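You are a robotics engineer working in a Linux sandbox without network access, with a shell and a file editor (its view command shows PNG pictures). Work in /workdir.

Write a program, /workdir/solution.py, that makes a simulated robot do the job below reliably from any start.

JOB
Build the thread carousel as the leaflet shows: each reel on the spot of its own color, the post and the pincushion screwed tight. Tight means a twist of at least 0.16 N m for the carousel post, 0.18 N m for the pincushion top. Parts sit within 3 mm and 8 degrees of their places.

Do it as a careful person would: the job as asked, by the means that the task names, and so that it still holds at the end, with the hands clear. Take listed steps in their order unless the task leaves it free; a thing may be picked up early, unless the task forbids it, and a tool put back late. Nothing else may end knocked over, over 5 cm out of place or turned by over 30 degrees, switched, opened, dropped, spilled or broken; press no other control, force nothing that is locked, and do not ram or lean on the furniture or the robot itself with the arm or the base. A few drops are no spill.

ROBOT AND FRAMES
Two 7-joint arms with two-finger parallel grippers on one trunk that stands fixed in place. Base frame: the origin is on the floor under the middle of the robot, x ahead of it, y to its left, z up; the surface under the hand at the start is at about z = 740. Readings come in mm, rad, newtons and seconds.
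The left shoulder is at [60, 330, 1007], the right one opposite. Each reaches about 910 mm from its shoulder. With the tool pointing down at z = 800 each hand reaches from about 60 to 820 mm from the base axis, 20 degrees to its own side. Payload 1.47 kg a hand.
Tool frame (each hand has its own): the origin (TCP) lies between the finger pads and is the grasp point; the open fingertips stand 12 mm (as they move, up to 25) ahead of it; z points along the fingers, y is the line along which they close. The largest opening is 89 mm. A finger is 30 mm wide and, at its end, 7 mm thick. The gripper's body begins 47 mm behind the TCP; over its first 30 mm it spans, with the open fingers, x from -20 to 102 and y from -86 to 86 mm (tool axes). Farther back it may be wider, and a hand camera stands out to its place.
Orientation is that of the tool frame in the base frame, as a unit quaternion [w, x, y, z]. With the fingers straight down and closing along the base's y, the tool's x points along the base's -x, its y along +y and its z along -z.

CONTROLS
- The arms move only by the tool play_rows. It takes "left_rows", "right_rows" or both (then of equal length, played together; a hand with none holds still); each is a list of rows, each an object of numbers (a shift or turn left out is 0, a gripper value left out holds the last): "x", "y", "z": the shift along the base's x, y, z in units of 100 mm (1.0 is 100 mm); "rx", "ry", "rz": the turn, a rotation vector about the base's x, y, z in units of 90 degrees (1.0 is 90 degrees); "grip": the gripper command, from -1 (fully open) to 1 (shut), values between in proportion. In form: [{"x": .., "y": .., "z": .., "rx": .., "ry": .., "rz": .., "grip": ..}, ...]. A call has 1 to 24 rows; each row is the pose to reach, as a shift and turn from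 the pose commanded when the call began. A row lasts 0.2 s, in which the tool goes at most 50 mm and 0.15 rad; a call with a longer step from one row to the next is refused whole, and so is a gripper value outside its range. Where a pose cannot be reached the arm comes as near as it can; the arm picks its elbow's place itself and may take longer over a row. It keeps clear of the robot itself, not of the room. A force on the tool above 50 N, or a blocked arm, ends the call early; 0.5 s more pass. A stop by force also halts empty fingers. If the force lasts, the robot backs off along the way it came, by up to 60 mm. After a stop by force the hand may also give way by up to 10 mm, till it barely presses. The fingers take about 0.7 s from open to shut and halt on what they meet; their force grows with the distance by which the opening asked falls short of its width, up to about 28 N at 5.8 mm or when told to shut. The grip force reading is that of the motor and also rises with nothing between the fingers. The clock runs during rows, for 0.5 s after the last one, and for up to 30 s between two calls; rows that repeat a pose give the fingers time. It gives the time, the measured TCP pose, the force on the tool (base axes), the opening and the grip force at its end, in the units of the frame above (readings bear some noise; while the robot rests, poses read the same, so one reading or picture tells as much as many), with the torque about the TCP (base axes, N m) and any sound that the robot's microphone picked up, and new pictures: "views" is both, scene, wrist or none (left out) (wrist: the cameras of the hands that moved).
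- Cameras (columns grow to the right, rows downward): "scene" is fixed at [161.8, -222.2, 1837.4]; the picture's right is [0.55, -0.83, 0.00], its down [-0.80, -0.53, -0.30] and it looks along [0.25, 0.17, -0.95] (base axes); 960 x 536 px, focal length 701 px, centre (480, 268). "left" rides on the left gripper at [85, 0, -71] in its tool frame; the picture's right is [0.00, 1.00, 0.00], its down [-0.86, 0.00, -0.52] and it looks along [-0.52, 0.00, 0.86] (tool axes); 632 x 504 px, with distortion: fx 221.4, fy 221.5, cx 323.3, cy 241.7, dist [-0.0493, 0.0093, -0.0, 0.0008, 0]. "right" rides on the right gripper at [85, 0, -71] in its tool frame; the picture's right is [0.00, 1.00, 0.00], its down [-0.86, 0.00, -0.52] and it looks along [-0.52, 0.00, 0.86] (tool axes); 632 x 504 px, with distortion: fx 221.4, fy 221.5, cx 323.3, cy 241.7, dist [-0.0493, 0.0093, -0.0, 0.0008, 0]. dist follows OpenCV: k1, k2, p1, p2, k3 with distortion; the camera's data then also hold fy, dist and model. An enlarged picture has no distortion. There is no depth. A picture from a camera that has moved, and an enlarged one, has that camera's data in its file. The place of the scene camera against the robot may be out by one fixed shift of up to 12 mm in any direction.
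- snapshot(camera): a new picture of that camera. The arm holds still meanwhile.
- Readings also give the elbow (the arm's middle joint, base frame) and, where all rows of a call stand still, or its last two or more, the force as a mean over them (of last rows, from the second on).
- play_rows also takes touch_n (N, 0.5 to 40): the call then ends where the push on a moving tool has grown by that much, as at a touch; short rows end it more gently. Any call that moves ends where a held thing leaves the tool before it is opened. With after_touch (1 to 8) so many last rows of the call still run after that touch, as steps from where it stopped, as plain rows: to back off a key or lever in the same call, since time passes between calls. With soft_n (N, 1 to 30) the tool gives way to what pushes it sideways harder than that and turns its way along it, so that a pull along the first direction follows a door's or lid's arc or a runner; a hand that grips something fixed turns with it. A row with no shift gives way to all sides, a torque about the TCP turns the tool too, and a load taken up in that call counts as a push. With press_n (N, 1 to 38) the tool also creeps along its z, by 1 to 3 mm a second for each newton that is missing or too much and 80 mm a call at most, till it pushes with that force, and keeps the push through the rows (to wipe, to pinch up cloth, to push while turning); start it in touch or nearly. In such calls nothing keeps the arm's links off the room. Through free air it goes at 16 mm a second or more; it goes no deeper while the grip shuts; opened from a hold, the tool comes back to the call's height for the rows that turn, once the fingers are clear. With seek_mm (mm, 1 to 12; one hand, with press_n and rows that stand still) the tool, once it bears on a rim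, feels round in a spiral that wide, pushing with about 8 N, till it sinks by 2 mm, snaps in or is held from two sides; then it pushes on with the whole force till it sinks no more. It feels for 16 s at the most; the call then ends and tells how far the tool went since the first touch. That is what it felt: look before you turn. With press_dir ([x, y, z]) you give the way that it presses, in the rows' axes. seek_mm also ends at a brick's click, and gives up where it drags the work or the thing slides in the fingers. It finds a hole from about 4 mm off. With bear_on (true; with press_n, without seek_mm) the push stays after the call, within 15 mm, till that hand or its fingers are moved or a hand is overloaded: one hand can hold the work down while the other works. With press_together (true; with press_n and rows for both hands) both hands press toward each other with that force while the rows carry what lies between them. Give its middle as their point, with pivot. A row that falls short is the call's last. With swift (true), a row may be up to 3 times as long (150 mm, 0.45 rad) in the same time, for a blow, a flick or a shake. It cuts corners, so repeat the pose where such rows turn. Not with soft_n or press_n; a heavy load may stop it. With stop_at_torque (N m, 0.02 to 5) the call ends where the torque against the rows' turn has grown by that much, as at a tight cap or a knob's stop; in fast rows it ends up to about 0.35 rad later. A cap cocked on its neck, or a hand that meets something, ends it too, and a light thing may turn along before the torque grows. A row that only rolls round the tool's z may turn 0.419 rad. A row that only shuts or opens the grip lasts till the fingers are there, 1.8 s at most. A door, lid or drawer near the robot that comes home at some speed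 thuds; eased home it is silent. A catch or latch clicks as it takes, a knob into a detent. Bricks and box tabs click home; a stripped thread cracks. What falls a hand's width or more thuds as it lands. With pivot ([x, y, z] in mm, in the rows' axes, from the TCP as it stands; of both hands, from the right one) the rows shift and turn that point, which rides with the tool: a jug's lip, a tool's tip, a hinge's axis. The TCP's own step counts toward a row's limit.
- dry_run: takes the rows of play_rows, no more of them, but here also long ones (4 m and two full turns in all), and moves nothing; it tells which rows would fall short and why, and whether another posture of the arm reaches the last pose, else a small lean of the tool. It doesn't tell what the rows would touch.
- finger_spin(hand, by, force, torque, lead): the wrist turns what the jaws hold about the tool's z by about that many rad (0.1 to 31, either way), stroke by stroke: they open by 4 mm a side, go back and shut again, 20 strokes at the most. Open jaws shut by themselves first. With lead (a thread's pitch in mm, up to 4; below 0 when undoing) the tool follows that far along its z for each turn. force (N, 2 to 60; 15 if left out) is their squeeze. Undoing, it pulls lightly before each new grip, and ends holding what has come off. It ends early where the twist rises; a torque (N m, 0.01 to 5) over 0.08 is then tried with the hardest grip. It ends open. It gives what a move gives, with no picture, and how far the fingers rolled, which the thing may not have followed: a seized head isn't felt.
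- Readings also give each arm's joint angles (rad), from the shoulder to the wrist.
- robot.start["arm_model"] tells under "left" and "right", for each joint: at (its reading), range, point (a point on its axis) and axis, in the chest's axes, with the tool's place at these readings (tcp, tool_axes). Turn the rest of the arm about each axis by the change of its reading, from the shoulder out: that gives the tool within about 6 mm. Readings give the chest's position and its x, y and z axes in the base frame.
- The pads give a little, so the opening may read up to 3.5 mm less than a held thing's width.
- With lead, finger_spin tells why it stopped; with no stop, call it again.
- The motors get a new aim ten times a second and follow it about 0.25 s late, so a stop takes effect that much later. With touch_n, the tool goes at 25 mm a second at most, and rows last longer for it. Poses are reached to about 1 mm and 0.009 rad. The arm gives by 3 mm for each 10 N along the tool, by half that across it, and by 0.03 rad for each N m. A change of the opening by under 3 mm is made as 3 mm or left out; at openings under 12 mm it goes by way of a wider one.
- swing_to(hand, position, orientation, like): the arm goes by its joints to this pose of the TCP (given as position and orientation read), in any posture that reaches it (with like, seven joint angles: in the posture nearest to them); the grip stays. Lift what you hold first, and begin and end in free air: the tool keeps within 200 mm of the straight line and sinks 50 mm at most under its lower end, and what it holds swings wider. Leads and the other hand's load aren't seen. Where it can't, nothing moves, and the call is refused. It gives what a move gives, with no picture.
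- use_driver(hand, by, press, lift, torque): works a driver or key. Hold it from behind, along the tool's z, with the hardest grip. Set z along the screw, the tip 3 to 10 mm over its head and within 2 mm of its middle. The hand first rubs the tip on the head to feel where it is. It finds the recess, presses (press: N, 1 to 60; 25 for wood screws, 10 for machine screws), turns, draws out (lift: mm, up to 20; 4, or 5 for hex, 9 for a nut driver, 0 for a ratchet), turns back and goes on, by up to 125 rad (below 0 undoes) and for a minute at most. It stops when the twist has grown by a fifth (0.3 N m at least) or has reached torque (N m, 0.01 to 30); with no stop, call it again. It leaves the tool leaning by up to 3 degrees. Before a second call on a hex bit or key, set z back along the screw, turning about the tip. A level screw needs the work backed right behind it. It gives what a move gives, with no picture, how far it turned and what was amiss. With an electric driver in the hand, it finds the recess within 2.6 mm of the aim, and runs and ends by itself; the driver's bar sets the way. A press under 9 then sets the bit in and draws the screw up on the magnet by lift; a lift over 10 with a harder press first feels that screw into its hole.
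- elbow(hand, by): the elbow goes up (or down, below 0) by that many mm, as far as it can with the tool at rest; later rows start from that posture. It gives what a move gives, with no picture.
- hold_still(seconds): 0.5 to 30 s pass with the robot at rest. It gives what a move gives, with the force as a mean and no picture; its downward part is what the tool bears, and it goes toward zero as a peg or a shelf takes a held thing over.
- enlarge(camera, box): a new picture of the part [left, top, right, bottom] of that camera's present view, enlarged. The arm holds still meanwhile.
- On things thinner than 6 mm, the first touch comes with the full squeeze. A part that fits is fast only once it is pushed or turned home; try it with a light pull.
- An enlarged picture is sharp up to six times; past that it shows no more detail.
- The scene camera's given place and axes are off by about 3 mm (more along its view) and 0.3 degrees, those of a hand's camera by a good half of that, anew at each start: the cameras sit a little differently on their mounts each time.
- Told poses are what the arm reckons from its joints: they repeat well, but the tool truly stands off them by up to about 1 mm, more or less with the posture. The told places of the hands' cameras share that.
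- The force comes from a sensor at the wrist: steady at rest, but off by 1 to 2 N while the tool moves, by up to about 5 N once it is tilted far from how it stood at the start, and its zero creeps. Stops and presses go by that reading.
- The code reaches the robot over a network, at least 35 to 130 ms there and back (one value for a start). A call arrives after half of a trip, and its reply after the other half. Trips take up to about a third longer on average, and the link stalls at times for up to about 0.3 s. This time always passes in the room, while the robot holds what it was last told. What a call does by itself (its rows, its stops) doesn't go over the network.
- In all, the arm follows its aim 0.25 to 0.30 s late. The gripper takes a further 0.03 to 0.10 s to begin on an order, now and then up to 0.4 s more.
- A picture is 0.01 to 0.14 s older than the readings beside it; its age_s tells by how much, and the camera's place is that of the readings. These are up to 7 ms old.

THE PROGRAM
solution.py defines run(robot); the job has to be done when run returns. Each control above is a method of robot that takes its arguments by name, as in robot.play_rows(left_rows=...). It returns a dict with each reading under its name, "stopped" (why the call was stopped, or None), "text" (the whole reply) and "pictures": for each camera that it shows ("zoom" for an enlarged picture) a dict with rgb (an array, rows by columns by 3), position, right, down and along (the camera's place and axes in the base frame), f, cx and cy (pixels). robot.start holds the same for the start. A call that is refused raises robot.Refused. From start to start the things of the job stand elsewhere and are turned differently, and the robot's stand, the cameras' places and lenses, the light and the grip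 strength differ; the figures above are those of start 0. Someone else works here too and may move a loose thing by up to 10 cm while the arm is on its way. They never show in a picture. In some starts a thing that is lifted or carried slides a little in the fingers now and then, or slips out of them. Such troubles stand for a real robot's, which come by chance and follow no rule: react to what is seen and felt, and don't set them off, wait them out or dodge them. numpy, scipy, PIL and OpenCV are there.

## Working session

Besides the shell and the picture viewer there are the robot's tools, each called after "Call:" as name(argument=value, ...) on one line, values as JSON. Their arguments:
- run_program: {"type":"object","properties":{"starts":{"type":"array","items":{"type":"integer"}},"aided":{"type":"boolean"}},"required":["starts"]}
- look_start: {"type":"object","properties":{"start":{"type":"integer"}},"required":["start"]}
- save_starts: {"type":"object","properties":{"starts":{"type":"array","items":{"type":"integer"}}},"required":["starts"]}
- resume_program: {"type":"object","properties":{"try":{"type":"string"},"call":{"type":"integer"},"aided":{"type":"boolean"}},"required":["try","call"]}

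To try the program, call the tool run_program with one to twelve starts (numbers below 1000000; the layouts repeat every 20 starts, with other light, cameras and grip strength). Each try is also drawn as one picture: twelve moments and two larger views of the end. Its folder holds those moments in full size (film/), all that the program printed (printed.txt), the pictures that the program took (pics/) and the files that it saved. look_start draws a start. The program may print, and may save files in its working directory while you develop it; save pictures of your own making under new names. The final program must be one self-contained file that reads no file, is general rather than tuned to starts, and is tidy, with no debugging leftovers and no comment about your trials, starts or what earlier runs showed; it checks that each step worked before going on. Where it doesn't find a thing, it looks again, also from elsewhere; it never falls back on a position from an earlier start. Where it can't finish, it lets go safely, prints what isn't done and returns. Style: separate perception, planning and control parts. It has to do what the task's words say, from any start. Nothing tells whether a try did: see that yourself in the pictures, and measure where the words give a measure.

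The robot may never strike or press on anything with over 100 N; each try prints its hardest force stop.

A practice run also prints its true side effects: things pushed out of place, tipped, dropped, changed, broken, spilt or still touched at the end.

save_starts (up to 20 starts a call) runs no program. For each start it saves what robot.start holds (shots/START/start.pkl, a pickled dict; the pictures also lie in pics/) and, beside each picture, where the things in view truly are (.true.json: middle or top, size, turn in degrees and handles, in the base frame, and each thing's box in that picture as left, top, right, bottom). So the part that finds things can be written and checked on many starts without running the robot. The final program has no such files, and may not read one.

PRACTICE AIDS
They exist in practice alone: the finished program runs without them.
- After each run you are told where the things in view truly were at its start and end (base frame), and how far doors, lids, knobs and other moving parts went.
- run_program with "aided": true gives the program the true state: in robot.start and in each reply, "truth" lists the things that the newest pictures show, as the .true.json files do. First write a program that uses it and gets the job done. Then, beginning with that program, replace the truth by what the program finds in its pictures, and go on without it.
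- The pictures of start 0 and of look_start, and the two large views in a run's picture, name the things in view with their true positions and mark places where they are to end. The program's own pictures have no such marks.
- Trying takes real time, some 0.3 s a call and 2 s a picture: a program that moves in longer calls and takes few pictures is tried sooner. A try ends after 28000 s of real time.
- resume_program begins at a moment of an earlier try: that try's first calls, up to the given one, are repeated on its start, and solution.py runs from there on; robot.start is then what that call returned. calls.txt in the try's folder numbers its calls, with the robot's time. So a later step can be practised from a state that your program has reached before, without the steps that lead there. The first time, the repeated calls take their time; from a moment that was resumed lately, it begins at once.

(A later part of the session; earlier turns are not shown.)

```bash
cd /workdir && cat src/45_bench.py src/50_stance.py src/55_plan.py
```

```text
# =============================================================================
# Perception: what is known of the table and of everything on it
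# =============================================================================

def calibrate(views, base_pose, level):
    """How a camera truly sits, from its views of the base: (correction, base pose, rms misfit in mm)."""
    landmarks = np.array(SPOTS + [spot + (BASE_PEG_TOP - BASE_TOP) * Z for spot in SPOTS])
    sightings = []
    for view in views:
        pose, _ = search(view, BASE, [base_pose], grid(10, 2), 2)
        fit = refine(view, BASE, pose, (8, 8, 8, 0.02, 0.02, 0.05), 4)
        fit = refine(view, BASE, fit.pose, (8, 8, 8, 0.02, 0.02, 0.05), 1)
        sightings.append(transform(inverse(view.pose) @ fit.pose, landmarks))

    def unpack(values):
        return (make_pose(values[:3], rotation(values[3:6])),
                make_pose([*(base_pose[:2, 3] + values[6:8]), level + values[8]], rotation(values[9:]) @ base_pose[:3, :3]))

    def misfits(values):
        correction, pose = unpack(values)
        expected = [transform(inverse(view.told @ correction) @ pose, landmarks) for view in views]
        return np.ravel([(unit(a) - unit(b)) * np.linalg.norm(a, axis=1)[:, None] for a, b in zip(expected, sightings)])

    spreads = np.array([3, 3, 3, 0.006, 0.006, 0.006, 50, 50, 0.4, 0.002, 0.002, 0.2])
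    values = least_squares(lambda values: np.concatenate([misfits(values) / 0.6, values / spreads]), np.zeros(12),
                           x_scale=spreads).x
    return *unpack(values), math.sqrt(3 * np.mean(misfits(values) ** 2))


class Bench:
    def __init__(self):
        self.level, self.leaflet, self.things, self.spot_colours = TABLE_LEVEL, None, [], None

    def first(self, kind):
        return next((thing for thing in self.things if thing.kind is kind), None)

    def others(self, *excepted):
        """The leaflet and all parts but the given ones."""
        return [other for other in [self.leaflet] + self.things if other and other not in excepted]

    def obstacles(self, *excepted):
        return np.vstack([other.hull() for other in self.others(*excepted)] + [np.zeros((0, 3))])

    def missing(self):
        return [kind for kind, count in KIT.items() if sum(thing.kind is kind for thing in self.things) < count]

    def forget_loose_parts(self):
        self.things = [thing for thing in self.things if thing.carrier or thing.kind is BASE]

    def take_stock(self, views):
        """Adds the parts that the views show and that are not known yet."""
        self.leaflet = self.leaflet or Leaflet.find(views, self.level)
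        for kind in self.missing():
            count = KIT[kind] - sum(thing.kind is kind for thing in self.things)
            found = find_parts(views, kind, count, self.level, self.others(), kind.leans if kind is POST else [0.0])
            if len(found) < count:
                found = find_parts(views, kind, count, self.level, self.others(), [0.0] + kind.leans)
            self.things += found
        if self.first(BASE) and not self.spot_colours:
            self.spot_colours = spot_colours(views, self.first(BASE))
        self.name_reels(views)

    def name_reels(self, views):
        reels = [thing for thing in self.things if thing.kind is REEL]
        free = [colour for colour in COLOURS if all(reel.colour != colour for reel in reels)]
        seen = {reel: thread_colour(views, reel, self.others(reel)) for reel in reels if not reel.colour}
        seen = {reel: colour for reel, colour in seen.items() if colour}
        for reel, name in zip(seen, name_colours(seen.values(), free) if seen else ()):
            reel.colour = name

    def refit(self, view, thing, spreads, reach, turns=((0, 0, 0),), plane=(X, Y), axes=np.eye(3)):
        """Fits a known thing to a view anew, from up to `reach` off its pose. The tier is fitted with what is on it."""
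        kind, step = thing.kind, max(0.5, reach / 8)
        riders = [other for other in self.things if other.carrier is thing and kind is TIER]
        if riders:
            kind = Kind(kind.name, kind.solids + [rider.kind.solids[0].moved(rider.local[:3, 3]) for rider in riders], [])
        others = self.others(thing, *riders)
        poses = [turned(thing.pose, np.array(vector, float), thing.middle) for vector in turns]
        pose, _ = search(view, kind, poses, grid(reach, step, *plane), step, others)
        return refine(view, kind, pose, spreads, 1.5 * step, others, axes)

    def settle(self, view, thing, reach, swing=0.0):
        """Fits a thing that rests on the table or on its carrier anew. False if it isn't there."""
        before = thing.local
        tip = 0.0 if thing.standing else thing.kind.leans[0]
        yaw = azimuth(thing.pose[:3, 2] if tip else thing.pose[:3, 0])
        if not thing.carrier:
            thing.pose = thing.kind.resting(thing.middle * [1, 1, 0] + self.level * Z, tip, yaw)
        turn = 0.35 * reach / thing.kind.size
        count = max(2, round(swing / turn)) if tip or thing.kind.repeats else 0
        fit = self.refit(view, thing, (3, 3, 0.05 if thing.carrier else 0.3, 0.001, 0.001, 0.1), reach,
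                         np.outer(np.arange(-count, count + 1) * turn, Z))
        log("  settle", thing, view.name, fit.pose[:3, 3], difference(thing.pose, fit.pose)[0], round(difference(thing.pose, fit.pose)[1][2] / DEG, 1), f"{fit.edges:.2f} {fit.colours:.2f}")
        if fit.quality < GOOD_FIT:
            thing.local = before
            return False
        thing.pose = fit.pose
        if thing.carrier:
            yaw = azimuth(thing.local[:3, 0] if thing.kind.repeats else before[:3, 0])
            thing.local = upright([*thing.local[:2, 3], before[2, 3]], yaw)
        return True

    def fit_gripped(self, view, load):
        """Fits a part in the fingers that is about as high and as tilted as it is thought to be."""
        return self.refit(view, load, (2, 2, 0.3, 0.002, 0.002, 0.05), 3)

    def fit_slid(self, view, load):
        """Fits a part that may have slid along the pads and turned about the line between them."""
        axes = view.tool[:3, :3]
        plane = (unit(np.cross(axes[:, 1], load.middle - view.eye)), axes[:, 1])
        fits = [self.refit(view, load, (3, 1, 3, 0.02, 0.15, 0.05), 7, [tilt * axes[:, 1]], plane, axes)
                for tilt in np.arange(-4, 5) * 4 * DEG]
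        return max(fits, key=lambda fit: fit.edges - 0.25 * np.linalg.norm(difference(load.pose, fit.pose)[1]))

    def free_places(self, thing, near, side):
        """Places on one side of the table with room for a thing, the nearest first."""
        points = self.obstacles(thing)[::3]
        points = points[points[:, 2] < self.level + 150, :2]
        cells = TABLE_CELLS[(np.abs(TABLE_CELLS[:, :2] - (450, side * 260)) < (155, 250)).all(1)]
        room = cKDTree(points).query(cells[:, :2])[0]
        merit = np.minimum(room - thing.kind.radius, 45) - 0.08 * np.linalg.norm(cells[:, :2] - near[:2], axis=1)
        places = []
        for cell in best_first(zip(np.where(room > thing.kind.radius + 15, merit, -math.inf), cells)):
            if all(flat_distance(cell, place) > 55 for place in places):
                places.append(cell + self.level * Z)
        return places


# =============================================================================
# Planning: how the hand is held, and the ways between two poses
# =============================================================================

ROW_SHIFT, ROW_TURN, FAST_ROLL = 45.0, 0.135, 0.39
LEAST_RADIUS = 250.0


def tool_pose(position, yaw, tilt=(0, 0, 0)):
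    """The fingers point down and the camera looks toward the yaw; then the hand is tilted by a rotation vector."""
    return make_pose(position, rotation(tilt) @ rotation(yaw * Z) @ TOOL_DOWN)


def yaw_and_tilt(tool):
    tilt = turn_between(-Z, tool[:3, 2])
    return azimuth(rotation(-tilt) @ tool[:3, :3] @ -X), tilt


class Linkage:
    """A model of an arm with its elbow up: enough to keep its hand within reach and its wrist within range."""

    UPPER_ARM, FOREARM, FOREARM_SKEW, WRIST_OFFSET, HAND = 297.7, 351.2, 0.2225, 76.0, 246.8

    def __init__(self, shoulder):
        self.shoulder, self.sign = shoulder, math.copysign(1, shoulder[1])

    def bearing(self, point):
        return azimuth(point - self.shoulder)

    def stance(self, tool):
        """The span from shoulder to wrist, the forearm's twist, the wrist's bend and its roll at a tool pose."""
        along, flange = tool[:3, 2], transform(tool, -self.HAND * Z)
        hinge = heading(self.bearing(flange) + math.pi / 2)
        for _ in range(4):
            reach = flange - self.WRIST_OFFSET * unit(np.cross(along, hinge)) - self.shoulder
            span = np.linalg.norm(reach)
            cosine = (span ** 2 + self.FOREARM ** 2 - self.UPPER_ARM ** 2) / (2 * span * self.FOREARM)
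            pitch = math.asin(reach[2] / span) - math.acos(min(cosine, 1.0)) - self.FOREARM_SKEW
            forearm = math.cos(pitch) * heading(azimuth(reach)) + math.sin(pitch) * Z
            hinge = unit(np.cross(forearm, along))
        twist = math.acos(np.clip(hinge @ heading(azimuth(reach) + math.pi / 2), -1, 1))
        roll = wrap(self.sign * math.atan2(tool[:3, 0] @ hinge, tool[:3, 0] @ np.cross(along, hinge)))
        return span, twist, math.acos(np.clip(forearm @ along, -1, 1)), roll

    def roll(self, tool):
        return self.stance(tool)[3]

    def strain(self, tool):
        """A cost for poses near the ends of the arm's ranges; infinite beyond them."""
        span, twist, bend, roll = self.stance(tool)
        if not (130 < span < 635 and twist < 1.4 and 0.12 < bend < 2.6 and abs(roll) < 2.75):
            return math.inf
        return 0.15 * max(160 - span, span - 580, 0) + 12 * max(abs(roll) - 2.1, twist - 0.9, 0.3 - bend, 0)

    def posture(self, tool):
        """Joint angles like those of the usual posture at a pose with the fingers down."""
        return [-self.sign * self.bearing(tool[:3, 3]), 0.0, 0.0, 2.0, 0.0, 1.2, self.roll(tool)]

    def way(self, start, goal, step=ROW_SHIFT, turn=ROW_TURN):
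        """Poses in short steps from start to goal. They skirt the shoulder, and the wrist never rolls past its stop."""
        (first_yaw, first_tilt), (last_yaw, last_tilt) = yaw_and_tilt(start), yaw_and_tilt(goal)
        swing = self.sign * (self.roll(goal) - self.roll(start)) + self.bearing(goal[:3, 3]) - self.bearing(start[:3, 3])
        swing += wrap(last_yaw - first_yaw - swing)
        least = min(LEAST_RADIUS, *(flat_distance(pose[:3, 3], self.shoulder) for pose in (start, goal)))

        def between(share):
            position = start[:3, 3] + share * (goal[:3, 3] - start[:3, 3])
            outward = (position - self.shoulder) * [1, 1, 0]
            position = position + unit(outward) * max(least - np.linalg.norm(outward), 0)
            return tool_pose(position, first_yaw + share * swing, first_tilt + share * (last_tilt - first_tilt))

        count = 1
        while True:
            poses = [between(share) for share in np.linspace(0, 1, count + 1)]
            excess = max(max(np.linalg.norm(shift) / step, np.linalg.norm(vector) / turn)
                         for shift, vector in map(difference, poses, poses[1:]))
            if excess <= 1:
                return poses[1:]
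            count = max(count + 1, int(count * excess))


# =============================================================================
# Planning: grasps, and poses that keep the hand clear of the things around it
# =============================================================================

HOVER, RELEASE_PLAY, TRAVEL_MARGIN, ABOVE_LOOSE_PARTS = 22.0, 8.0, 16.0, 58.0
COLLAR_WIDTH = 30.0
YAWS = np.arange(0, math.tau, 12 * DEG)
CORNERS = np.array([(x, y, z) for x in (0, 1) for y in (0, 1) for z in (0, 1)])


def clearance(points, tool, boxes):
    """The least distance between points of the room and boxes that ride with the tool, up to 50 mm."""
    local = transform(inverse(tool), points)
    near = local[((local > boxes[:, 0].min(0) - 50) & (local < boxes[:, 1].max(0) + 50)).all(1)]
    return box_distances(near, boxes).min(initial=50.0)


def lowest(tool, boxes):
    """The height of the lowest corner of boxes that ride with the tool."""
    return transform(tool, boxes[:, :1] + CORNERS * (boxes[:, 1:] - boxes[:, :1]))[..., 2].min()


def load_box(load):
    """The box, in the tool frame, that holds a thing in the hand."""
    points = transform(load.local, load.kind.hull)
    return np.array([[points.min(0), points.max(0)]])


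def top_grasp(thing, yaw, tilt=0.0):
    """The tool pose that takes a standing part from above, the hand tilted about its closing line."""
    width, height = thing.kind.grip
    axes = rotation(yaw * Z) @ rotation(tilt * Y) @ TOOL_DOWN
    tips = transform(thing.pose, height * Z) + 15 * abs(math.sin(tilt)) * Z
    return make_pose(tips - fingertip(width) * axes[:, 2], axes)


def side_grasp(thing, level, tilt, reverse):
    """The tool pose that takes a lying part by its waist, the hand leaning over its top end by the tilt."""
    width, height = thing.kind.waist
    along = azimuth(thing.pose[:3, 2])
    axes = rotation(along * Z) @ rotation(tilt * Y) @ rotation(reverse * math.pi * Z) @ TOOL_DOWN
    tool = make_pose(transform(thing.pose, height * Z) - (fingertip(width) - 12) * axes[:, 2], axes)
    sunk = level + 1.5 - lowest(tool, hand_boxes(width)[:2])
    return shifted(tool, -axes[:, 2] * max(sunk, 0) / math.cos(tilt))


def collar_grasp(post, yaw):
    """The tool pose that holds the mounted post by its collar, leaning so that the rod passes the palm."""
    axes = rotation(yaw * Z) @ rotation(-38 * DEG * Y) @ TOOL_DOWN
    return make_pose(transform(post.pose, (POST_SHOULDER - 4) * Z) - (fingertip(COLLAR_WIDTH) - 10) * axes[:, 2], axes)


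class Planner:
    """Chooses among poses for one arm."""

    def __init__(self, bench, linkage):
        self.bench, self.linkage = bench, linkage

    def lift(self, tool, gap, top):
        """How far the hand has to rise from a pose to be clear of something that high, and of any loose part."""
        return max(top + HOVER, self.bench.level + ABOVE_LOOSE_PARTS) - lowest(tool, hand_boxes(gap))

    def merit(self, tool, gap, points, top, now, plenty=10.0):
        """How good a pose is to come down to, with the given opening, from above a height."""
        boxes = hand_boxes(gap)
        strain = max(self.linkage.strain(shifted(tool, rise * Z)) for rise in (0, self.lift(tool, gap, top)))
        if strain == math.inf or lowest(tool, boxes[2:]) < self.bench.level + 5:
            return -math.inf
        room = min(clearance(points, shifted(tool, rise * Z), boxes) for rise in (0, 30))
        if room < 1.5:
            return -math.inf
        return min(room, plenty) - strain - 0.4 * abs(self.linkage.roll(tool) - self.linkage.roll(now))

    def near(self, place, *excepted):
        points = self.bench.obstacles(*excepted)
        return points[np.linalg.norm(points[:, :2] - place[:2], axis=1) < 300]

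    def grasps(self, thing, now):
        """Ways to take a standing part, the best first, as (yaw, tilt, opening)."""
        points, options = self.near(thing.middle, thing), []
        for tilt in np.array([0, 14, -14, 26, -26]) * DEG:
            for play in (22, 12):
                gap = max(thing.kind.grip[0] + play, 36 if thing.kind is POST else 0)
                for yaw in YAWS:
                    merit = self.merit(top_grasp(thing, yaw, tilt), gap, points, thing.top, now)
                    options.append((merit + 0.3 * play - 14 * abs(tilt), (yaw, tilt, gap)))
                if max(merit for merit, _ in options) > 14:
                    return best_first(options)
        return best_first(options)

    def side_grasps(self, thing, now, stances):
        """Ways to take a lying part, the best first, as (tilt, reverse, opening)."""
        points = self.near(thing.middle, thing)
        return best_first((self.merit(side_grasp(thing, self.bench.level, tilt * DEG, reverse), gap, points, thing.top, now)
                           + 0.3 * gap - 0.7 * rank, (tilt * DEG, reverse, gap))
                          for rank, (tilt, reverse) in enumerate(stances) for gap in thing.kind.waist[0] + np.array([24, 12]))

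    def placings(self, thing, held, poses, gap, now):
        """The poses for a part that lies in the hand as `held`, those first that leave the hand most room."""
        points, top = self.near(poses[0][:3, 3], thing), Thing(thing.kind, poses[0]).top
        return best_first((self.merit(pose @ inverse(held), gap + RELEASE_PLAY, points, top, now, 14), pose) for pose in poses)

    def sighting(self, tool, load, mount, target):
        """The pose beside a tool pose from which the camera sees a point past the part in the hand."""
        for back in np.arange(0, 100, 10):
            pose = shifted(tool, back * heading(yaw_and_tilt(tool)[0]))
            eye, beyond = (pose @ mount)[:3, 3], target + 6 * heading(yaw_and_tilt(tool)[0])
            if not Thing(load.kind, pose @ load.local).hides(beyond[None], eye)[0]:
                break
        return pose

    def viewpoint(self, point, distance, roll, mount, tilt=(0, 0, 0)):
        """A free pose in which the camera looks at a point from a distance, the wrist's roll as near as can be to that given."""
        points, options = self.bench.obstacles(), []
        for other in np.arange(-2.6, 2.61, 0.2):
            yaw = self.linkage.bearing(point) + self.linkage.sign * (other + math.pi)
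            camera = tool_pose(point, yaw, tilt) @ mount
            tool = tool_pose(2 * point - camera[:3, 3] - distance * camera[:3, 2], yaw, tilt)
            if clearance(points, tool, hand_boxes(FULL_GAP)) > TRAVEL_MARGIN:
                options.append((-abs(other - roll) - 0.15 * self.linkage.strain(tool), tool))
        return next(iter(best_first(options)), None)

    def route(self, start, goal, gap, load):
        """The corners of the lowest way from start to goal that is clear of everything: up, straight on, and down."""
        points, boxes = self.bench.obstacles(load), hand_boxes(gap)
        if load:
            boxes = np.vstack([boxes, load_box(load)])

        def least_rise(pose):
            rise = max(self.bench.level + ABOVE_LOOSE_PARTS - lowest(pose, boxes), 0)
            while clearance(points, shifted(pose, rise * Z), boxes) < TRAVEL_MARGIN:
                rise += 6
            return rise

        way = [start] + self.linkage.way(start, goal, 20, 0.2)
        needs, shares = np.array([least_rise(pose) for pose in way]), np.linspace(0, 1, len(way))
        firsts = np.linspace(needs[0], needs[0] + 2 * (needs.max() - needs[0]), 17)
        lasts = [max(((needs[1:] - first * (1 - shares[1:])) / shares[1:]).max(), 0) for first in firsts]
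        lines = sorted(zip(firsts, lasts), key=sum)
        first, last = next((line for line in lines
                            if all(self.linkage.strain(shifted(pose, rise * Z)) < math.inf
                                   for pose, rise in zip(way, np.linspace(*line, len(way))))), lines[0])
        return [shifted(start, first * Z), shifted(goal, last * Z), goal]


def best_first(options):
    return [option for merit, option in sorted(options, key=lambda entry: -entry[0]) if merit > -math.inf]
```

```bash
cd /workdir && cat src/30_vision.py src/40_finding.py
```

```text
# =============================================================================
# Perception: pictures, and the fitting of known shapes to them
# =============================================================================

# Colours relative to the table's: (red less green, green less blue, each over the sum of the three;
# their spreads; least and greatest brightness).
MATERIALS = {
    "table": (0.0, 0.0, 0.015, 0.015, 0.65, 1.5),
    "wood": (0.15, 0.04, 0.035, 0.025, 0.3, 0.8),
    "beech": (0.06, 0.09, 0.02, 0.025, 0.6, 1.3),
    "brass": (0.02, 0.06, 0.018, 0.022, 0.45, 1.1),
    "steel": (0.0, -0.005, 0.03, 0.03, 0.15, 1.5),
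    "black": (0.0, -0.01, 0.025, 0.025, 0.0, 0.42),
    "white": (-0.007, -0.012, 0.015, 0.015, 1.05, 3.0),
    "ribbon": (0.11, -0.04, 0.035, 0.025, 0.4, 0.9),
    "bore": (0.05, 0.05, 0.3, 0.3, 0.0, 0.6),
    "teal": (-0.13, -0.01, 0.04, 0.03, 0.25, 0.75),
    "blue": (-0.05, -0.15, 0.03, 0.04, 0.25, 0.8),
    "purple": (0.07, -0.14, 0.03, 0.04, 0.25, 0.75),
    "pink": (0.14, -0.05, 0.035, 0.025, 0.5, 1.2),
    "red": (0.29, 0.01, 0.06, 0.025, 0.22, 0.7),
    "orange": (0.20, 0.11, 0.04, 0.03, 0.35, 0.9),
    "yellow": (0.07, 0.21, 0.025, 0.05, 0.35, 1.0),
    "green": (-0.10, 0.11, 0.035, 0.035, 0.2, 0.7),
}


def colour_features(colours):
    total = colours.sum(-1)
    return ((colours[..., 0] - colours[..., 1]) / (total + 0.05),
            (colours[..., 1] - colours[..., 2]) / (total + 0.05), total / 3)


def colour_misfit(features, material):
    """Squared distance, in spreads, of colours from a material."""
    if material == "thread":
        return np.min([colour_misfit(features, colour) for colour in COLOURS], axis=0)
    redness, yellowness, brightness = features
    red, yellow, red_spread, yellow_spread, least, greatest = MATERIALS[material]
    beyond = np.maximum(np.maximum(least - brightness, brightness - greatest), 0)
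    return ((redness - red) / red_spread) ** 2 + ((yellowness - yellow) / yellow_spread) ** 2 + (beyond / 0.08) ** 2


def sample(image, pixels):
    """Bilinear samples of an image at an array of (column, row) pairs."""
    grid = np.atleast_2d(pixels).astype(np.float32)
    grid = grid[None] if grid.ndim == 2 else grid
    found = cv2.remap(image, grid[..., 0], grid[..., 1], cv2.INTER_LINEAR, borderMode=cv2.BORDER_REPLICATE)
    return found.reshape(pixels.shape[:-1] + image.shape[2:])


class Camera:
    """What has been learnt of a hand's camera: how it truly sits, and how it renders the table's colour."""

    def __init__(self):
        self.correction = np.eye(4)
        self.table_colour = np.full(3, 150.0)


class View:
    """An enlarged picture from a hand's camera, which is free of distortion."""

    def __init__(self, picture, camera, tool, gap):
        self.camera, self.tool, self.gap = camera, tool, gap
        self.told = camera_pose(picture)
        self.rgb = np.asarray(picture["rgb"], np.uint8)
        self.focal = picture["f"]
        self.centre = np.array([picture["cx"], picture["cy"]]) - 0.5
        self.aspect, self._directions = np.ones(2), {}

    @property
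    def pose(self):
        return self.told @ self.camera.correction

    @property
    def eye(self):
        return self.pose[:3, 3]

    @cached_property
    def image(self):
        """The colours relative to the table's, freed of broad light and shade."""
        image = cv2.GaussianBlur(self.rgb.astype(np.float32), (0, 0), 1.0) / self.camera.table_colour.astype(np.float32)
        features = colour_features(image[4::8, 4::8])
        bare = (colour_misfit(features, "table") < 4).astype(np.float32)
        spread = 40 * self.focal / (self.eye[2] - TABLE_LEVEL) / 8
        light, share = (cv2.GaussianBlur(layer, (0, 0), spread, borderType=cv2.BORDER_CONSTANT)
                        for layer in (bare * features[2], bare))
        return image / cv2.resize((light + 0.03) / (share + 0.03), image.shape[1::-1])[..., None]

    def project(self, points):
        local = transform(inverse(self.pose), points)
        return local[..., :2] / np.maximum(local[..., 2:], 1e-3) * self.focal * self.aspect + self.centre

    def squeezed(self, factor):
        """The same view, for fitting a part that the fingers have squeezed to that share of its width."""
        view = copy(self)
        view.aspect = np.array([factor, 1.0])
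        return view

    def rays(self, pixels):
        flat = (pixels - self.centre) / self.focal
        return unit(np.column_stack([flat, np.ones(len(flat))])) @ self.pose[:3, :3].T

    def scale(self, point):
        """Pixels to the mm at a point."""
        return self.focal / max(transform(inverse(self.pose), point)[2], 1.0)

    def frames(self, points):
        pixels = self.project(points)
        return ((pixels > 4) & (pixels < np.array(self.rgb.shape[1::-1]) - 5)).all(-1)

    def shows(self, points, others=()):
        """Which of the points lie in the picture, hidden neither by the hand nor by the other things."""
        into = inverse(self.tool)
        boxes = hand_boxes(self.gap, camera=False)
        boxes[:, 0, ::2] -= 1
        boxes[:, 1, ::2] += 1
        shown = self.frames(points) & ~boxes_hide(transform(into, points), transform(into, self.eye), boxes)
        for other in others:
            shown &= ~other.hides(points, self.eye)
        return shown

    def edge_directions(self, blur):
        """For each pixel the doubled angle of its gradient, as a vector whose length is 1 on a clear edge."""
        blur = 2 ** (round(2 * math.log2(max(blur, 1.0))) / 2)
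        if blur not in self._directions:
            soft = cv2.GaussianBlur(np.log(self.image + 0.2), (0, 0), blur)
            down, across = np.gradient(soft, axis=(0, 1))
            xx, yy, xy = (across * across).sum(2), (down * down).sum(2), (across * down).sum(2)
            self._directions[blur] = np.dstack([xx - yy, 2 * xy]) / (xx + yy + (0.05 / blur) ** 2)[..., None]
        return self._directions[blur]

    def nearest_edges(self, pixels, normals, reach):
        """How far along each normal the likeliest edge lies, in pixels, and its contrast."""
        steps = np.arange(-reach - 1, reach + 1.01, 0.5)
        colours = sample(self.image, pixels[:, None] + steps[:, None] * normals[:, None])
        slope = np.linalg.norm(colours[:, 2:] - colours[:, :-2], axis=2)
        before, here, after = slope[:, :-2], slope[:, 1:-1], slope[:, 2:]
        merit = np.where((here > before) & (here >= after), here * np.exp(-0.5 * (steps[2:-2] / (0.6 * reach)) ** 2), 0)
        best = np.arange(len(pixels)), merit.argmax(1)
        bend = np.minimum(before[best] - 2 * here[best] + after[best], -1e-9)
        offsets = steps[2:-2][best[1]] + np.clip(0.25 * (before[best] - after[best]) / bend, -0.25, 0.25)
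        return offsets, np.where(merit[best] > 0, here[best] / (colours[:, 2:-2][best].mean(1) + 0.2), 0)


def camera_pose(picture):
    left, _, right = np.linalg.svd(np.column_stack([picture["right"], picture["down"], picture["along"]]))
    return make_pose(picture["position"], left @ right)


def outline(view, kind, pose, others, spacing):
    """The points of a part's edges that a view shows, with their pixels and their normals in the picture."""
    eye = transform(inverse(pose), view.eye)
    pieces = [piece for solid in kind.solids for piece in solid.edges(eye, spacing)]
    points, tangents = (np.vstack(column) for column in zip(*pieces))
    shown = ~kind.hides(points, eye)
    points, tangents = transform(pose, points[shown]), tangents[shown] @ pose[:3, :3].T
    shown = view.shows(points, others)
    points, tangents = points[shown], tangents[shown]
    pixels = view.project(points)
    along = unit(view.project(points + 0.01 * tangents) - pixels)
    return points, pixels, along[:, ::-1] * [1, -1]


def skin(view, kind, pose, others=()):
    """The points of a part's surface that a view shows, with their materials and their areas in the picture."""
    eye = transform(inverse(pose), view.eye)
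    facing = (kind.skin_normals * unit(eye - kind.skin_points)).sum(1)
    points = transform(pose, kind.skin_points)
    shown = (facing > 0.15) & ~kind.hides(kind.skin_points, eye) & view.shows(points, others)
    return points[shown], kind.skin_materials[shown], (facing * kind.skin_areas)[shown]


def colour_match(view, points, materials, areas):
    """The share of a surface that has its proper colours. The points may come for several poses at once."""
    if not len(materials):
        return np.zeros(points.shape[:-2])
    colours = sample(view.image, view.project(points))
    match = np.zeros(points.shape[:-1])
    for material in set(materials):
        chosen = materials == material
        match[..., chosen] = 1 / (1 + (colour_misfit(colour_features(colours[..., chosen, :]), material) / 4) ** 2)
    return match @ areas / areas.sum()


def search(view, kind, poses, shifts, step, others=()):
    """The pose and shift, of those given, at which edges and colours agree best; and how well they do."""
    best, best_merit = poses[0], -math.inf
    for pose in poses:
        points, _, normals = outline(view, kind, pose, others, max(kind.size / 9, 2 * step))
        if len(points) < 12:
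            continue
        field_ = view.edge_directions(0.6 * step * view.scale(transform(pose, kind.middle)))
        doubled = np.column_stack([normals[:, 0] ** 2 - normals[:, 1] ** 2, 2 * normals[:, 0] * normals[:, 1]])
        merits = (sample(field_, view.project(points + shifts[:, None])) * doubled).sum(2).mean(1)
        leaders = np.argsort(-merits)[:40]
        points, materials, areas = skin(view, kind, pose, others)
        merits = merits[leaders] + 0.5 * colour_match(view, points + shifts[leaders, None], materials, areas)
        if merits.max() > best_merit:
            best, best_merit = shifted(pose, shifts[leaders[merits.argmax()]]), merits.max()
    return best, best_merit


def grid(reach, step, first=X, second=Y):
    ticks = np.arange(-round(reach / step), round(reach / step) + 1) * step
    return (ticks[:, None, None] * first + ticks[:, None] * second).reshape(-1, 3)


@dataclass
class Fit:
    """A part's pose as fitted to a view; the shares of its edges and of its colours that were found."""
    pose: np.ndarray
    edges: float = 0.0
    colours: float = 0.0

    @property
    def quality(self):
        return self.edges * math.sqrt(self.colours)


def refine(view, kind, pose, spreads, slack, others=(), axes=np.eye(3)):
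    """Moves a pose, which may be off by `slack`, onto the edges in a view.

    `spreads` tell how far it may shift along the given axes and turn about them.
    """
    scale = view.scale(transform(pose, kind.middle))
    spacing = max(kind.size / 22, 4 / scale)
    stiffness, moved = np.diag(1 / np.square(spreads)), np.zeros(6)
    for reach in np.geomspace(max(slack * scale, 3.0), 2.5, 5):
        points, pixels, normals = outline(view, kind, pose, others, spacing)
        if len(points) < 12:
            return Fit(pose)
        offsets, contrast = view.nearest_edges(pixels, normals, reach)
        middle = transform(pose, kind.middle)
        pulls = np.column_stack([((view.project(points + 0.01 * axis) - pixels) * normals).sum(1) * 100
                                 for axis in axes.T])
        jacobian = np.hstack([pulls, np.cross((points - middle) @ axes, pulls)])
        trust, change = 0.3 * np.clip(contrast / 0.08 - 0.15, 0, 1), np.zeros(6)
        for _ in range(6):
            weights = trust / (1 + ((offsets - jacobian @ change) / (0.35 * reach)) ** 2) ** 2
            change = np.linalg.solve(jacobian.T @ (jacobian * weights[:, None]) + stiffness,
                                     jacobian.T @ (weights * offsets) - stiffness @ moved)
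        moved += change
        pose = shifted(turned(pose, axes @ change[3:], middle), axes @ change[:3])
    _, pixels, normals = outline(view, kind, pose, others, spacing)
    if len(pixels) < 12:
        return Fit(pose)
    tolerance = max(0.9, 0.25 * scale)
    offsets, contrast = view.nearest_edges(pixels, normals, 3 * tolerance)
    found = (np.abs(offsets) < tolerance) * np.clip(contrast / 0.03 - 0.5, 0, 1)
    return Fit(pose, found.mean(), float(colour_match(view, *skin(view, kind, pose, others))))




# =============================================================================
# Perception: finding the leaflet and the parts
# =============================================================================

CELL = 15.0
TABLE_CELLS = np.array([(x, y, 0) for x in np.arange(165, 850, CELL) for y in np.arange(-720, 721, CELL)])
GOOD_FIT, SURE_FIT = 0.35, 0.6


def table_colour(views, level):
    cells = TABLE_CELLS[(np.abs(TABLE_CELLS[:, :2] - (430, 0)) < (180, 620)).all(1)] + level * Z
    return np.median(np.vstack([sample(view.rgb, view.project(cells))[view.frames(cells)] for view in views]), axis=0)


def triangulate(first, second):
    """The places of the features that two views share."""
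    (keys, looks), (other_keys, other_looks) = (
        cv2.SIFT_create(1500).detectAndCompute(cv2.cvtColor(view.rgb, cv2.COLOR_RGB2GRAY), None) for view in (first, second))
    if min(len(keys), len(other_keys)) < 10:
        return np.zeros((0, 3))
    matches = [best for best, next_best in cv2.BFMatcher().knnMatch(looks, other_looks, k=2)
               if best.distance < 0.8 * next_best.distance]
    rays = first.rays(np.reshape([keys[match.queryIdx].pt for match in matches], (-1, 2)))
    other_rays = second.rays(np.reshape([other_keys[match.trainIdx].pt for match in matches], (-1, 2)))
    normals, baseline = np.cross(rays, other_rays), second.eye - first.eye
    depths = (np.cross(baseline, other_rays) * normals).sum(1) / ((normals ** 2).sum(1) + 1e-12)
    return (first.eye + depths[:, None] * rays)[(np.abs(unit(normals) @ baseline) < 2) & (depths > 80) & (depths < 700)]


class Leaflet:
    """The leaflet on its stand: a leaning sheet whose x axis runs along its foot and whose y axis runs up it."""

    WIDTH, HEIGHT, BLANK_BORDER = 425.0, 320.0, 15.0

    def __init__(self, points, level):
        centre = points.mean(0)
        normal = np.linalg.svd(points - centre, full_matrices=False)[2][2]
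        normal *= np.sign(normal[2])
        across = unit(np.cross(Z, normal))
        up = np.cross(normal, across)
        left, right = np.percentile((points - centre) @ across, (1, 99))
        seen = (right - left) / 2 + self.BLANK_BORDER
        half = max(seen, self.WIDTH - seen)
        foot = centre + across * (left + right) / 2 + up * (level - centre[2]) / up[2]
        self.pose = make_pose(foot, np.column_stack([across, up, normal]))
        self.box = np.array([[(-seen, 0, -6), (seen, self.HEIGHT, -2)]])
        sheet = np.meshgrid(np.linspace(-half, half, 48), np.linspace(0, self.HEIGHT, 40), [0.0])
        self.points = transform(self.pose, np.stack(sheet, -1).reshape(-1, 3))

    @classmethod
    def find(cls, views, level):
        """The leaflet as the largest leaning plane of printed features, or None."""
        pairs = [pair for pair in combinations(views, 2)
                 if 30 < np.linalg.norm(pair[0].eye - pair[1].eye) < 130 and pair[0].camera is pair[1].camera]
        points = np.vstack([triangulate(*pair) for pair in pairs] + [np.zeros((0, 3))])
        points = points[(points[:, 2] > level + 8) & (points[:, 2] < level + cls.HEIGHT)]
        best = points[:0]
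        for trio in np.random.default_rng(0).choice(points, (400, 3)) if len(points) else ():
            normal = unit(np.cross(trio[1] - trio[0], trio[2] - trio[0]))
            near = points[np.abs((points - trio[0]) @ normal) < 7]
            if 0.25 < abs(normal[2]) < 0.75 and len(near) > len(best):
                best = near
        return cls(best, level) if len(best) >= 25 else None

    def hull(self):
        return self.points

    def covers(self, points):
        """Which of the points lie behind the sheet."""
        local = transform(inverse(self.pose), points)
        return (np.abs(local[..., 0]) < self.box[0, 1, 0]) & (local[..., 2] < 0)

    def hides(self, points, eye):
        into = inverse(self.pose)
        return boxes_hide(transform(into, points), transform(into, eye), self.box)


def likely_places(view, mark, level, others, count):
    """The places on the table above which a view shows the clearest patches of a mark."""
    materials, radius, height = mark
    coarse = TABLE_CELLS[view.frames(TABLE_CELLS + (level + height) * Z)]
    if not len(coarse):
        return []
    step = radius / 3
    ticks = [np.arange(low - CELL, high + CELL, step) for low, high in zip(coarse.min(0)[:2], coarse.max(0)[:2])]
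    cells = np.stack(np.meshgrid(*ticks, [level + height], indexing="ij"), -1)[:, :, 0]
    features = colour_features(sample(view.image, view.project(cells)))
    misfit = np.min([colour_misfit(features, material) for material in materials], axis=0)
    likeness = 1 / (1 + (misfit / 4) ** 2)
    if materials != ("bore",):
        likeness *= view.frames(cells)
    response = cv2.GaussianBlur(likeness, (0, 0), 1.5) - cv2.GaussianBlur(likeness, (0, 0), 4.0)
    peaks = (response == cv2.dilate(response, np.ones((5, 5)))) & (response > 0.1)
    patches = cells[peaks][np.argsort(-response[peaks])]
    free = view.shows(patches, others)
    for other in others:
        free &= ~other.covers(patches)
    return list(patches[free][:count] - height * Z)


def bare_around(view, thing, level, others):
    """The share of the ring around a thing in which a view shows the bare table."""
    ring = [thing.middle * [1, 1, 0] + level * Z + (thing.kind.size + 8) * heading(angle)
            for angle in np.arange(0, math.tau, 0.15)]
    ring = np.array(ring)[view.shows(np.array(ring), others + [thing])]
    if not len(ring):
        return 0.0
    return (colour_misfit(colour_features(sample(view.image, view.project(ring))), "table") < 9).mean()


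def fit_on_table(view, kind, place, others, tip=0.0, reach=12.0):
    """The best fit of a part that rests near a place on the table, upright or tipped over."""
    step = max(1.0, kind.size / 25)
    if tip:
        yaws, spreads = np.arange(0, math.tau, 2.5 * step / kind.size), (6, 6, 1.5, 0.01, 0.01, 0.2)
    else:
        yaws = np.arange(0, math.tau / kind.repeats, 1.5 * step / kind.size) if kind.repeats else [0.0]
        spreads = (6, 6, 1.5, 0.003, 0.003, 0.1)
    pose, _ = search(view, kind, [kind.resting(place, tip, yaw) for yaw in yaws], grid(reach, step), step, others)
    return refine(view, kind, pose, spreads, 2 * step, others)


def find_parts(views, kind, count, level, others, tips):
    """Up to so many parts of a kind on the table, the surest first. The others are what is already known."""
    found = []
    for view in views:
        sure = [thing for quality, thing in found if quality > SURE_FIT]
        for place in sum((likely_places(view, mark, level, others + sure, count + 1) for mark in kind.marks), []):
            for tip in tips:
                fit = fit_on_table(view, kind, place, others, tip, 0.15 * kind.height + 10 if tip else 0.2 * kind.radius + 8)
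                thing = Thing(kind, fit.pose)
                in_view, bare = view.shows(thing.hull(), others).mean(), bare_around(view, thing, level, others)
                found.append((fit.quality * math.sqrt(in_view) * min(bare / 0.6, 1), thing))
    parts = []
    for quality, thing in sorted(found, key=lambda entry: -entry[0]):
        thing.quality = quality
        if quality > GOOD_FIT and not any(other.covers(thing.middle) for other in parts + others):
            parts.append(thing)
    return parts[:count]


def median_colour(samples):
    return colour_features(np.median(np.vstack(samples), axis=0))


def name_colours(colours, names):
    """Gives each of the colours a name of its own."""
    misfits = np.array([[colour_misfit(colour, name) for name in names] for colour in colours])
    return [names[column] for column in linear_sum_assignment(np.sqrt(misfits))[1]]


def thread_colour(views, reel, others):
    """The colour of a reel's thread, or None if the views show too little of it."""
    samples = []
    for view in views:
        points, materials, areas = skin(view, REEL, reel.pose, others)
        if areas[materials == "thread"].sum() > 120:
            samples.append(sample(view.image, view.project(points[materials == "thread"])))
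    return median_colour(samples) if samples else None


def spot_colours(views, base):
    colours = []
    for spot in SPOTS:
        ring = transform(base.pose, [spot + 13 * heading(angle) for angle in np.arange(0, math.tau, 0.3)])
        colours.append(median_colour([sample(view.image, view.project(ring))[view.shows(ring)] for view in views]))
    return name_colours(colours, COLOURS)
```

```bash
cd /workdir && cat dev/hooks.py dev/build.sh dev/resume.sh dev/sum.sh dev/ed.py; ls runs | tail -40
```

```text
# ---- dev hooks ----
import base64, io, pickle, time, traceback
np.set_printoptions(precision=2, suppress=True, linewidth=200)
_count = [0]; _robot = [None]; _job = [None]
_enlarge = Arm.enlarge
def _saving(self, box):
    view = _enlarge(self, box)
    d = dict(self.reading["pictures"]["zoom"]); rgb = d.pop("rgb")
    d.update(tcp=self.pose[:3, 3], R=self.pose[:3, :3], gap=self.gap, q=self.read("joint angles"), side=self.side,
             time=self.reading["time_s"], correction=self.camera.correction, table=self.camera.table_colour)
    if _job[0]: d["things"] = [(t.kind.name, t.colour, t.pose, type(t.carrier).__name__) for t in _job[0].bench.things]
    view.name = f"v{_count[0]:03d}"; _count[0] += 1
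    cv2.imwrite(view.name + ".jpg", np.asarray(rgb)[..., ::-1], [cv2.IMWRITE_JPEG_QUALITY, 96])
    pickle.dump(d, open(view.name + ".pkl", "wb"))
    return view
Arm.enlarge = _saving
_call = Arm.call
def _calling(self, control, **arguments):
    reply = _call(self, control, **arguments)
    extra = {k: v for k, v in reply.items() if not k.startswith(("left", "right", "chest")) and k not in ("text", "pictures", "truth", "stopped", "time_s")}
    extra = {k: v for k, v in extra.items() if not k.startswith("stopped in")}
    if extra and control != "enlarge": print("   !", reply.get("time_s"), extra)
    if reply.get("stopped") and "as much as was asked" not in reply["stopped"]: print("   ! stop", reply["time_s"], reply["stopped"][:200])
    return reply
Arm.call = _calling
_weigh = Hand.weigh_up_load
def _weighing(self, leeway=0.5):
    before = self.load.pose.copy(); _weigh(self, leeway)
    shift, vector = difference(before, self.load.pose)
    if leeway < 1 and (np.linalg.norm(shift) > 1 or np.linalg.norm(vector) > 0.02) and "truth" in _robot[0].start:
        truth = _robot[0].snapshot(camera=self.arm.side)["truth"]
        truth = [t for t in (truth["things"] if isinstance(truth, dict) else truth) if "centre" in t]
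        t = min(truth, key=lambda t: np.linalg.norm(t["centre"] - self.load.middle))
        print("   TRUTH", t["name"], "true-new", t["centre"] - self.load.middle, "true-old", t["centre"] - transform(before, self.load.kind.middle), "tilt", t.get("tilt"), "est", round(lean(self.load.pose) / DEG, 1), round(lean(before) / DEG, 1))
Hand.weigh_up_load = _weighing
_init = Job.__init__
def _initing(self, robot): _init(self, robot); _job[0] = self
Job.__init__ = _initing
_CLASSES = {c.__name__: c for c in (Job, Hand, Arm, Planner, Bench, Thing, Step, Leaflet, Linkage, Camera)}
class _P(pickle.Pickler):
    def persistent_id(self, o):
        if isinstance(o, Kind): return ("kind", o.name)
        if o is _robot[0]: return ("robot", "")
        if isinstance(o, type) and o.__name__ in _CLASSES: return ("class", o.__name__)
        if isinstance(o, np.ndarray) and o.dtype == np.uint8 and o.ndim == 3: return ("rgb", o.shape)
class _U(pickle.Unpickler):
    def persistent_load(self, p):
        return {"kind": lambda: next(k for k in KIT if k.name == p[1]), "robot": lambda: _robot[0], "class": lambda: _CLASSES[p[1]], "rgb": lambda: np.zeros(p[1], np.uint8)}[p[0]]()
def checkpoint(job, step):
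    now = max(h.arm.reading["time_s"] for h in job.hands)
    print(f"STEP {job.steps.index(step) if False else [s is step for s in job.steps].index(True)} {step} t={now}")
    with open(f"state_{now:.1f}.pkl", "wb") as f: _P(f).dump(job)
_run = run
def run(robot):
    _robot[0] = robot
    try:
        if "RESUME" in globals():
            job = _job[0] = _U(io.BytesIO(base64.b64decode(RESUME))).load()
            new = leaflet_steps(job.bench.spot_colours)
            for a, b in zip(new, job.steps):
                a.part = b.part; a.done = getattr(b, "done", False) or (bool(b.part) and "done" not in b.__dict__)
                if a.part: a.part.local[2, 3] = a.place[2, 3]
            job.steps = new
            for h in job.hands: h.arm.reading.update(robot.start)
            job.build()
        else:
            _run(robot)
    except Exception:
        print(traceback.format_exc()[-900:])
    print(" " * 3000)
#!/bin/bash
# build.sh [extra files...] : dev build with hooks;  build.sh final : clean build
cd /workdir
if [ "$1" = final ]; then cat src/*.py > solution.py; else cat src/*.py "$@" dev/hooks.py > solution.py; fi
python -m py_compile solution.py && wc -l solution.py
#!/bin/bash
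# resume.sh RUN TIME : builds a solution that goes on from that checkpoint; prints the call number
cd /workdir
echo "RESUME = '$(base64 -w0 runs/$1/state_$2.pkl)'" > tmp/resume.py
dev/build.sh tmp/resume.py
grep " $2 s" runs/$1/calls.txt
#!/bin/bash
# sum.sh RUN : the notable lines of each start
for d in /workdir/runs/$1_start*; do echo "== $(basename $d)"; awk '/^STEP/{s=$2; next} /TROUBLE|SLID|TRUTH|STUCK|NOT |skew|Error|Trouble|! stop|^stock \[.+\]|twists|File.*line|FINAL|!/{print s": "$0}' $d/printed.txt | sed 's/  */ /g' | cut -c1-${2:-190} | head -${3:-30}; done
def sub(f,a,b):
    f='/workdir/src/'+f if not f.startswith('/') else f
    s=open(f).read(); assert s.count(a)==1,(f,s.count(a),a); open(f,'w').write(s.replace(a,b))
def between(f,a,b,new):
    f='/workdir/src/'+f if not f.startswith('/') else f
    s=open(f).read(); i=s.index(a); j=s.index(b,i) if b else len(s); open(f,'w').write(s[:i]+new+s[j:])
009_start0
009_start1
010_start1
011_start1
012_start1
013_start0
013_start1
014_start0
014_start1
015_start1
016_start1
017_start1
018_start1
019_start0
019_start2
019_start3
019_start4
019_start5
019_start6
020_start1
020_start10
020_start11
020_start2
020_start6
020_start7
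020_start8
020_start9
021_start7
022_start7
023_start7
024_start7
025_start7
026_start7
027_start7
028_start7
029_start7
030_start7
031_start7
032_start7
033_start7
```

```bash
cd /workdir && cat dev/t_elbow.py; echo ------; cat dev/p9.py; echo -----; grep -c "NOT SEATED" runs/019*/printed.txt runs/020*/printed.txt; grep -h "TROUBLE" runs/019*/printed.txt runs/020*/printed.txt | cut -c1-200
```

```text
exec(open('/workdir/dev/lib.py').read())
st=pickle.load(open('shots/0/start.pkl','rb'))
def fk(side,q):
    m=st['arm_model'][side]; T=make_pose(st['chest position']); pts=[]
    for p,a,at,qq in zip(m['point'],m['axis'],m['at'],q):
        pts.append(transform(T,p)); T=T@turned(np.eye(4),np.array(a)*(qq-at),np.array(p,float))
    return np.array(pts),transform(T,m['tcp'])
def swivel(P):
    s,e,w=P[1],P[3],P[5]; ax=unit(w-s); up=unit(Z-(Z@ax)*ax); out=np.cross(ax,up); d=e-s
    return math.atan2(d@out,d@up)/DEG
if __name__=='__main__':
  print(fk('right',st['right_joint angles'])[0],st['right_elbow'])
  for r in sys.argv[1:]:
    rows={'left':[],'right':[]}
    for f in sorted(glob.glob(f'runs/{r}/v*.pkl')):
        d=pickle.load(open(f,'rb')); P,t=fk(d['side'],d['q']); rows[d['side']].append((d['time'],swivel(P),P[3,1],P[5,1],t[1]))
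    for s,v in rows.items():
        v=np.array(v); print(r,s,'max|y| elbow,wrist',np.abs(v[:,2:4]).max(0).round(),'swivel',v[::max(1,len(v)//22),1].round().astype(int),v[-1].round())
------
np.set_printoptions(precision=2, suppress=True, linewidth=200)
def run(robot):
    def state():
        T = robot.snapshot(camera="left")["truth"]
        return " ".join("%d" % v for v in [t["yaw"] for t in T if "reel" in t["name"]][:1] + [t["yaw"] for t in T if "tier" in t["name"]] + [t["yaw"] for t in T if "bobbin" in t["name"]])
    def turn(total, rows):
        r = robot.play_rows(left_rows=[{"rz": -total * (k + 1) / rows / (math.pi / 2)} for k in range(rows)])
        print(total, r["left_joint angles"][6], r["left_torque"], r["left_ft_force"], state(), r["stopped"], [r[k] for k in r if "sound" in k or "hear" in k])
    turn(-0.78, 2)
    for total, rows in ((1.17, 3), (0.39, 1), (0.39, 1), (0.39, 1), (-1.95, 5), (1.95, 5), (-1.95, 5), (1.95, 5), (-1.95, 5), (1.95, 5)):
        turn(total, rows)
    robot.play_rows(left_rows=[{"grip": -0.6}]); print(state())
    print(" " * 3000)
-----
runs/019_start0/printed.txt:4
runs/019_start2/printed.txt:0
runs/019_start3/printed.txt:0
runs/019_start4/printed.txt:1
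runs/019_start5/printed.txt:0
runs/019_start6/printed.txt:0
runs/020_start1/printed.txt:0
runs/020_start10/printed.txt:0
runs/020_start11/printed.txt:0
runs/020_start2/printed.txt:0
runs/020_start6/printed.txt:0
runs/020_start7/printed.txt:0
runs/020_start8/printed.txt:0
runs/020_start9/printed.txt:0
TROUBLE teal reel: the teal reel is not where it was
TROUBLE black bobbin: the right hand fell short by 5 mm
TROUBLE black bobbin: the right hand fell short by 6 mm
TROUBLE black bobbin: the right hand can't get the black bobbin to its place
TROUBLE ribbon roll: the ribbon roll has stuck 4 mm above its seat
TROUBLE black bobbin: the right hand fell short by 5 mm
TROUBLE black bobbin: the left hand fell short by 5 mm
TROUBLE white bobbin: the right hand fell short by 5 mm
TROUBLE white bobbin: the right hand fell short by 6 mm
TROUBLE white bobbin: the right hand fell short by 6 mm
TROUBLE pincushion: the left arm refused: row 1 steps farther than a row can; nothing moved
TROUBLE red reel: the left hand was stopped: stopped in row 4 (left hand): the held thing left the tool; the commanded pose is now the measured one
TROUBLE black bobbin: the fingers have missed the black bobbin
TROUBLE black bobbin: the right hand can't get the black bobbin to its place
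TROUBLE post: neither hand can stand the post up
TROUBLE blue reel: the base is not where it was
TROUBLE blue reel: the base is not where it was
TROUBLE blue reel: the base is not where it was
TROUBLE blue reel: the blue reel is not where it was
TROUBLE tape measure: the right hand fell short by 4 mm
TROUBLE blue reel: the blue reel is not where it was
TROUBLE white bobbin: the right hand was stopped: stopped in row 16 (right hand): the arm was blocked; the commanded pose is now the measured one
TROUBLE white bobbin: the white bobbin is not where it was
TROUBLE green reel: the left hand can't get the green reel to its place
TROUBLE green reel: the left hand fell short by 4 mm
TROUBLE post: something is in the way of the post
```

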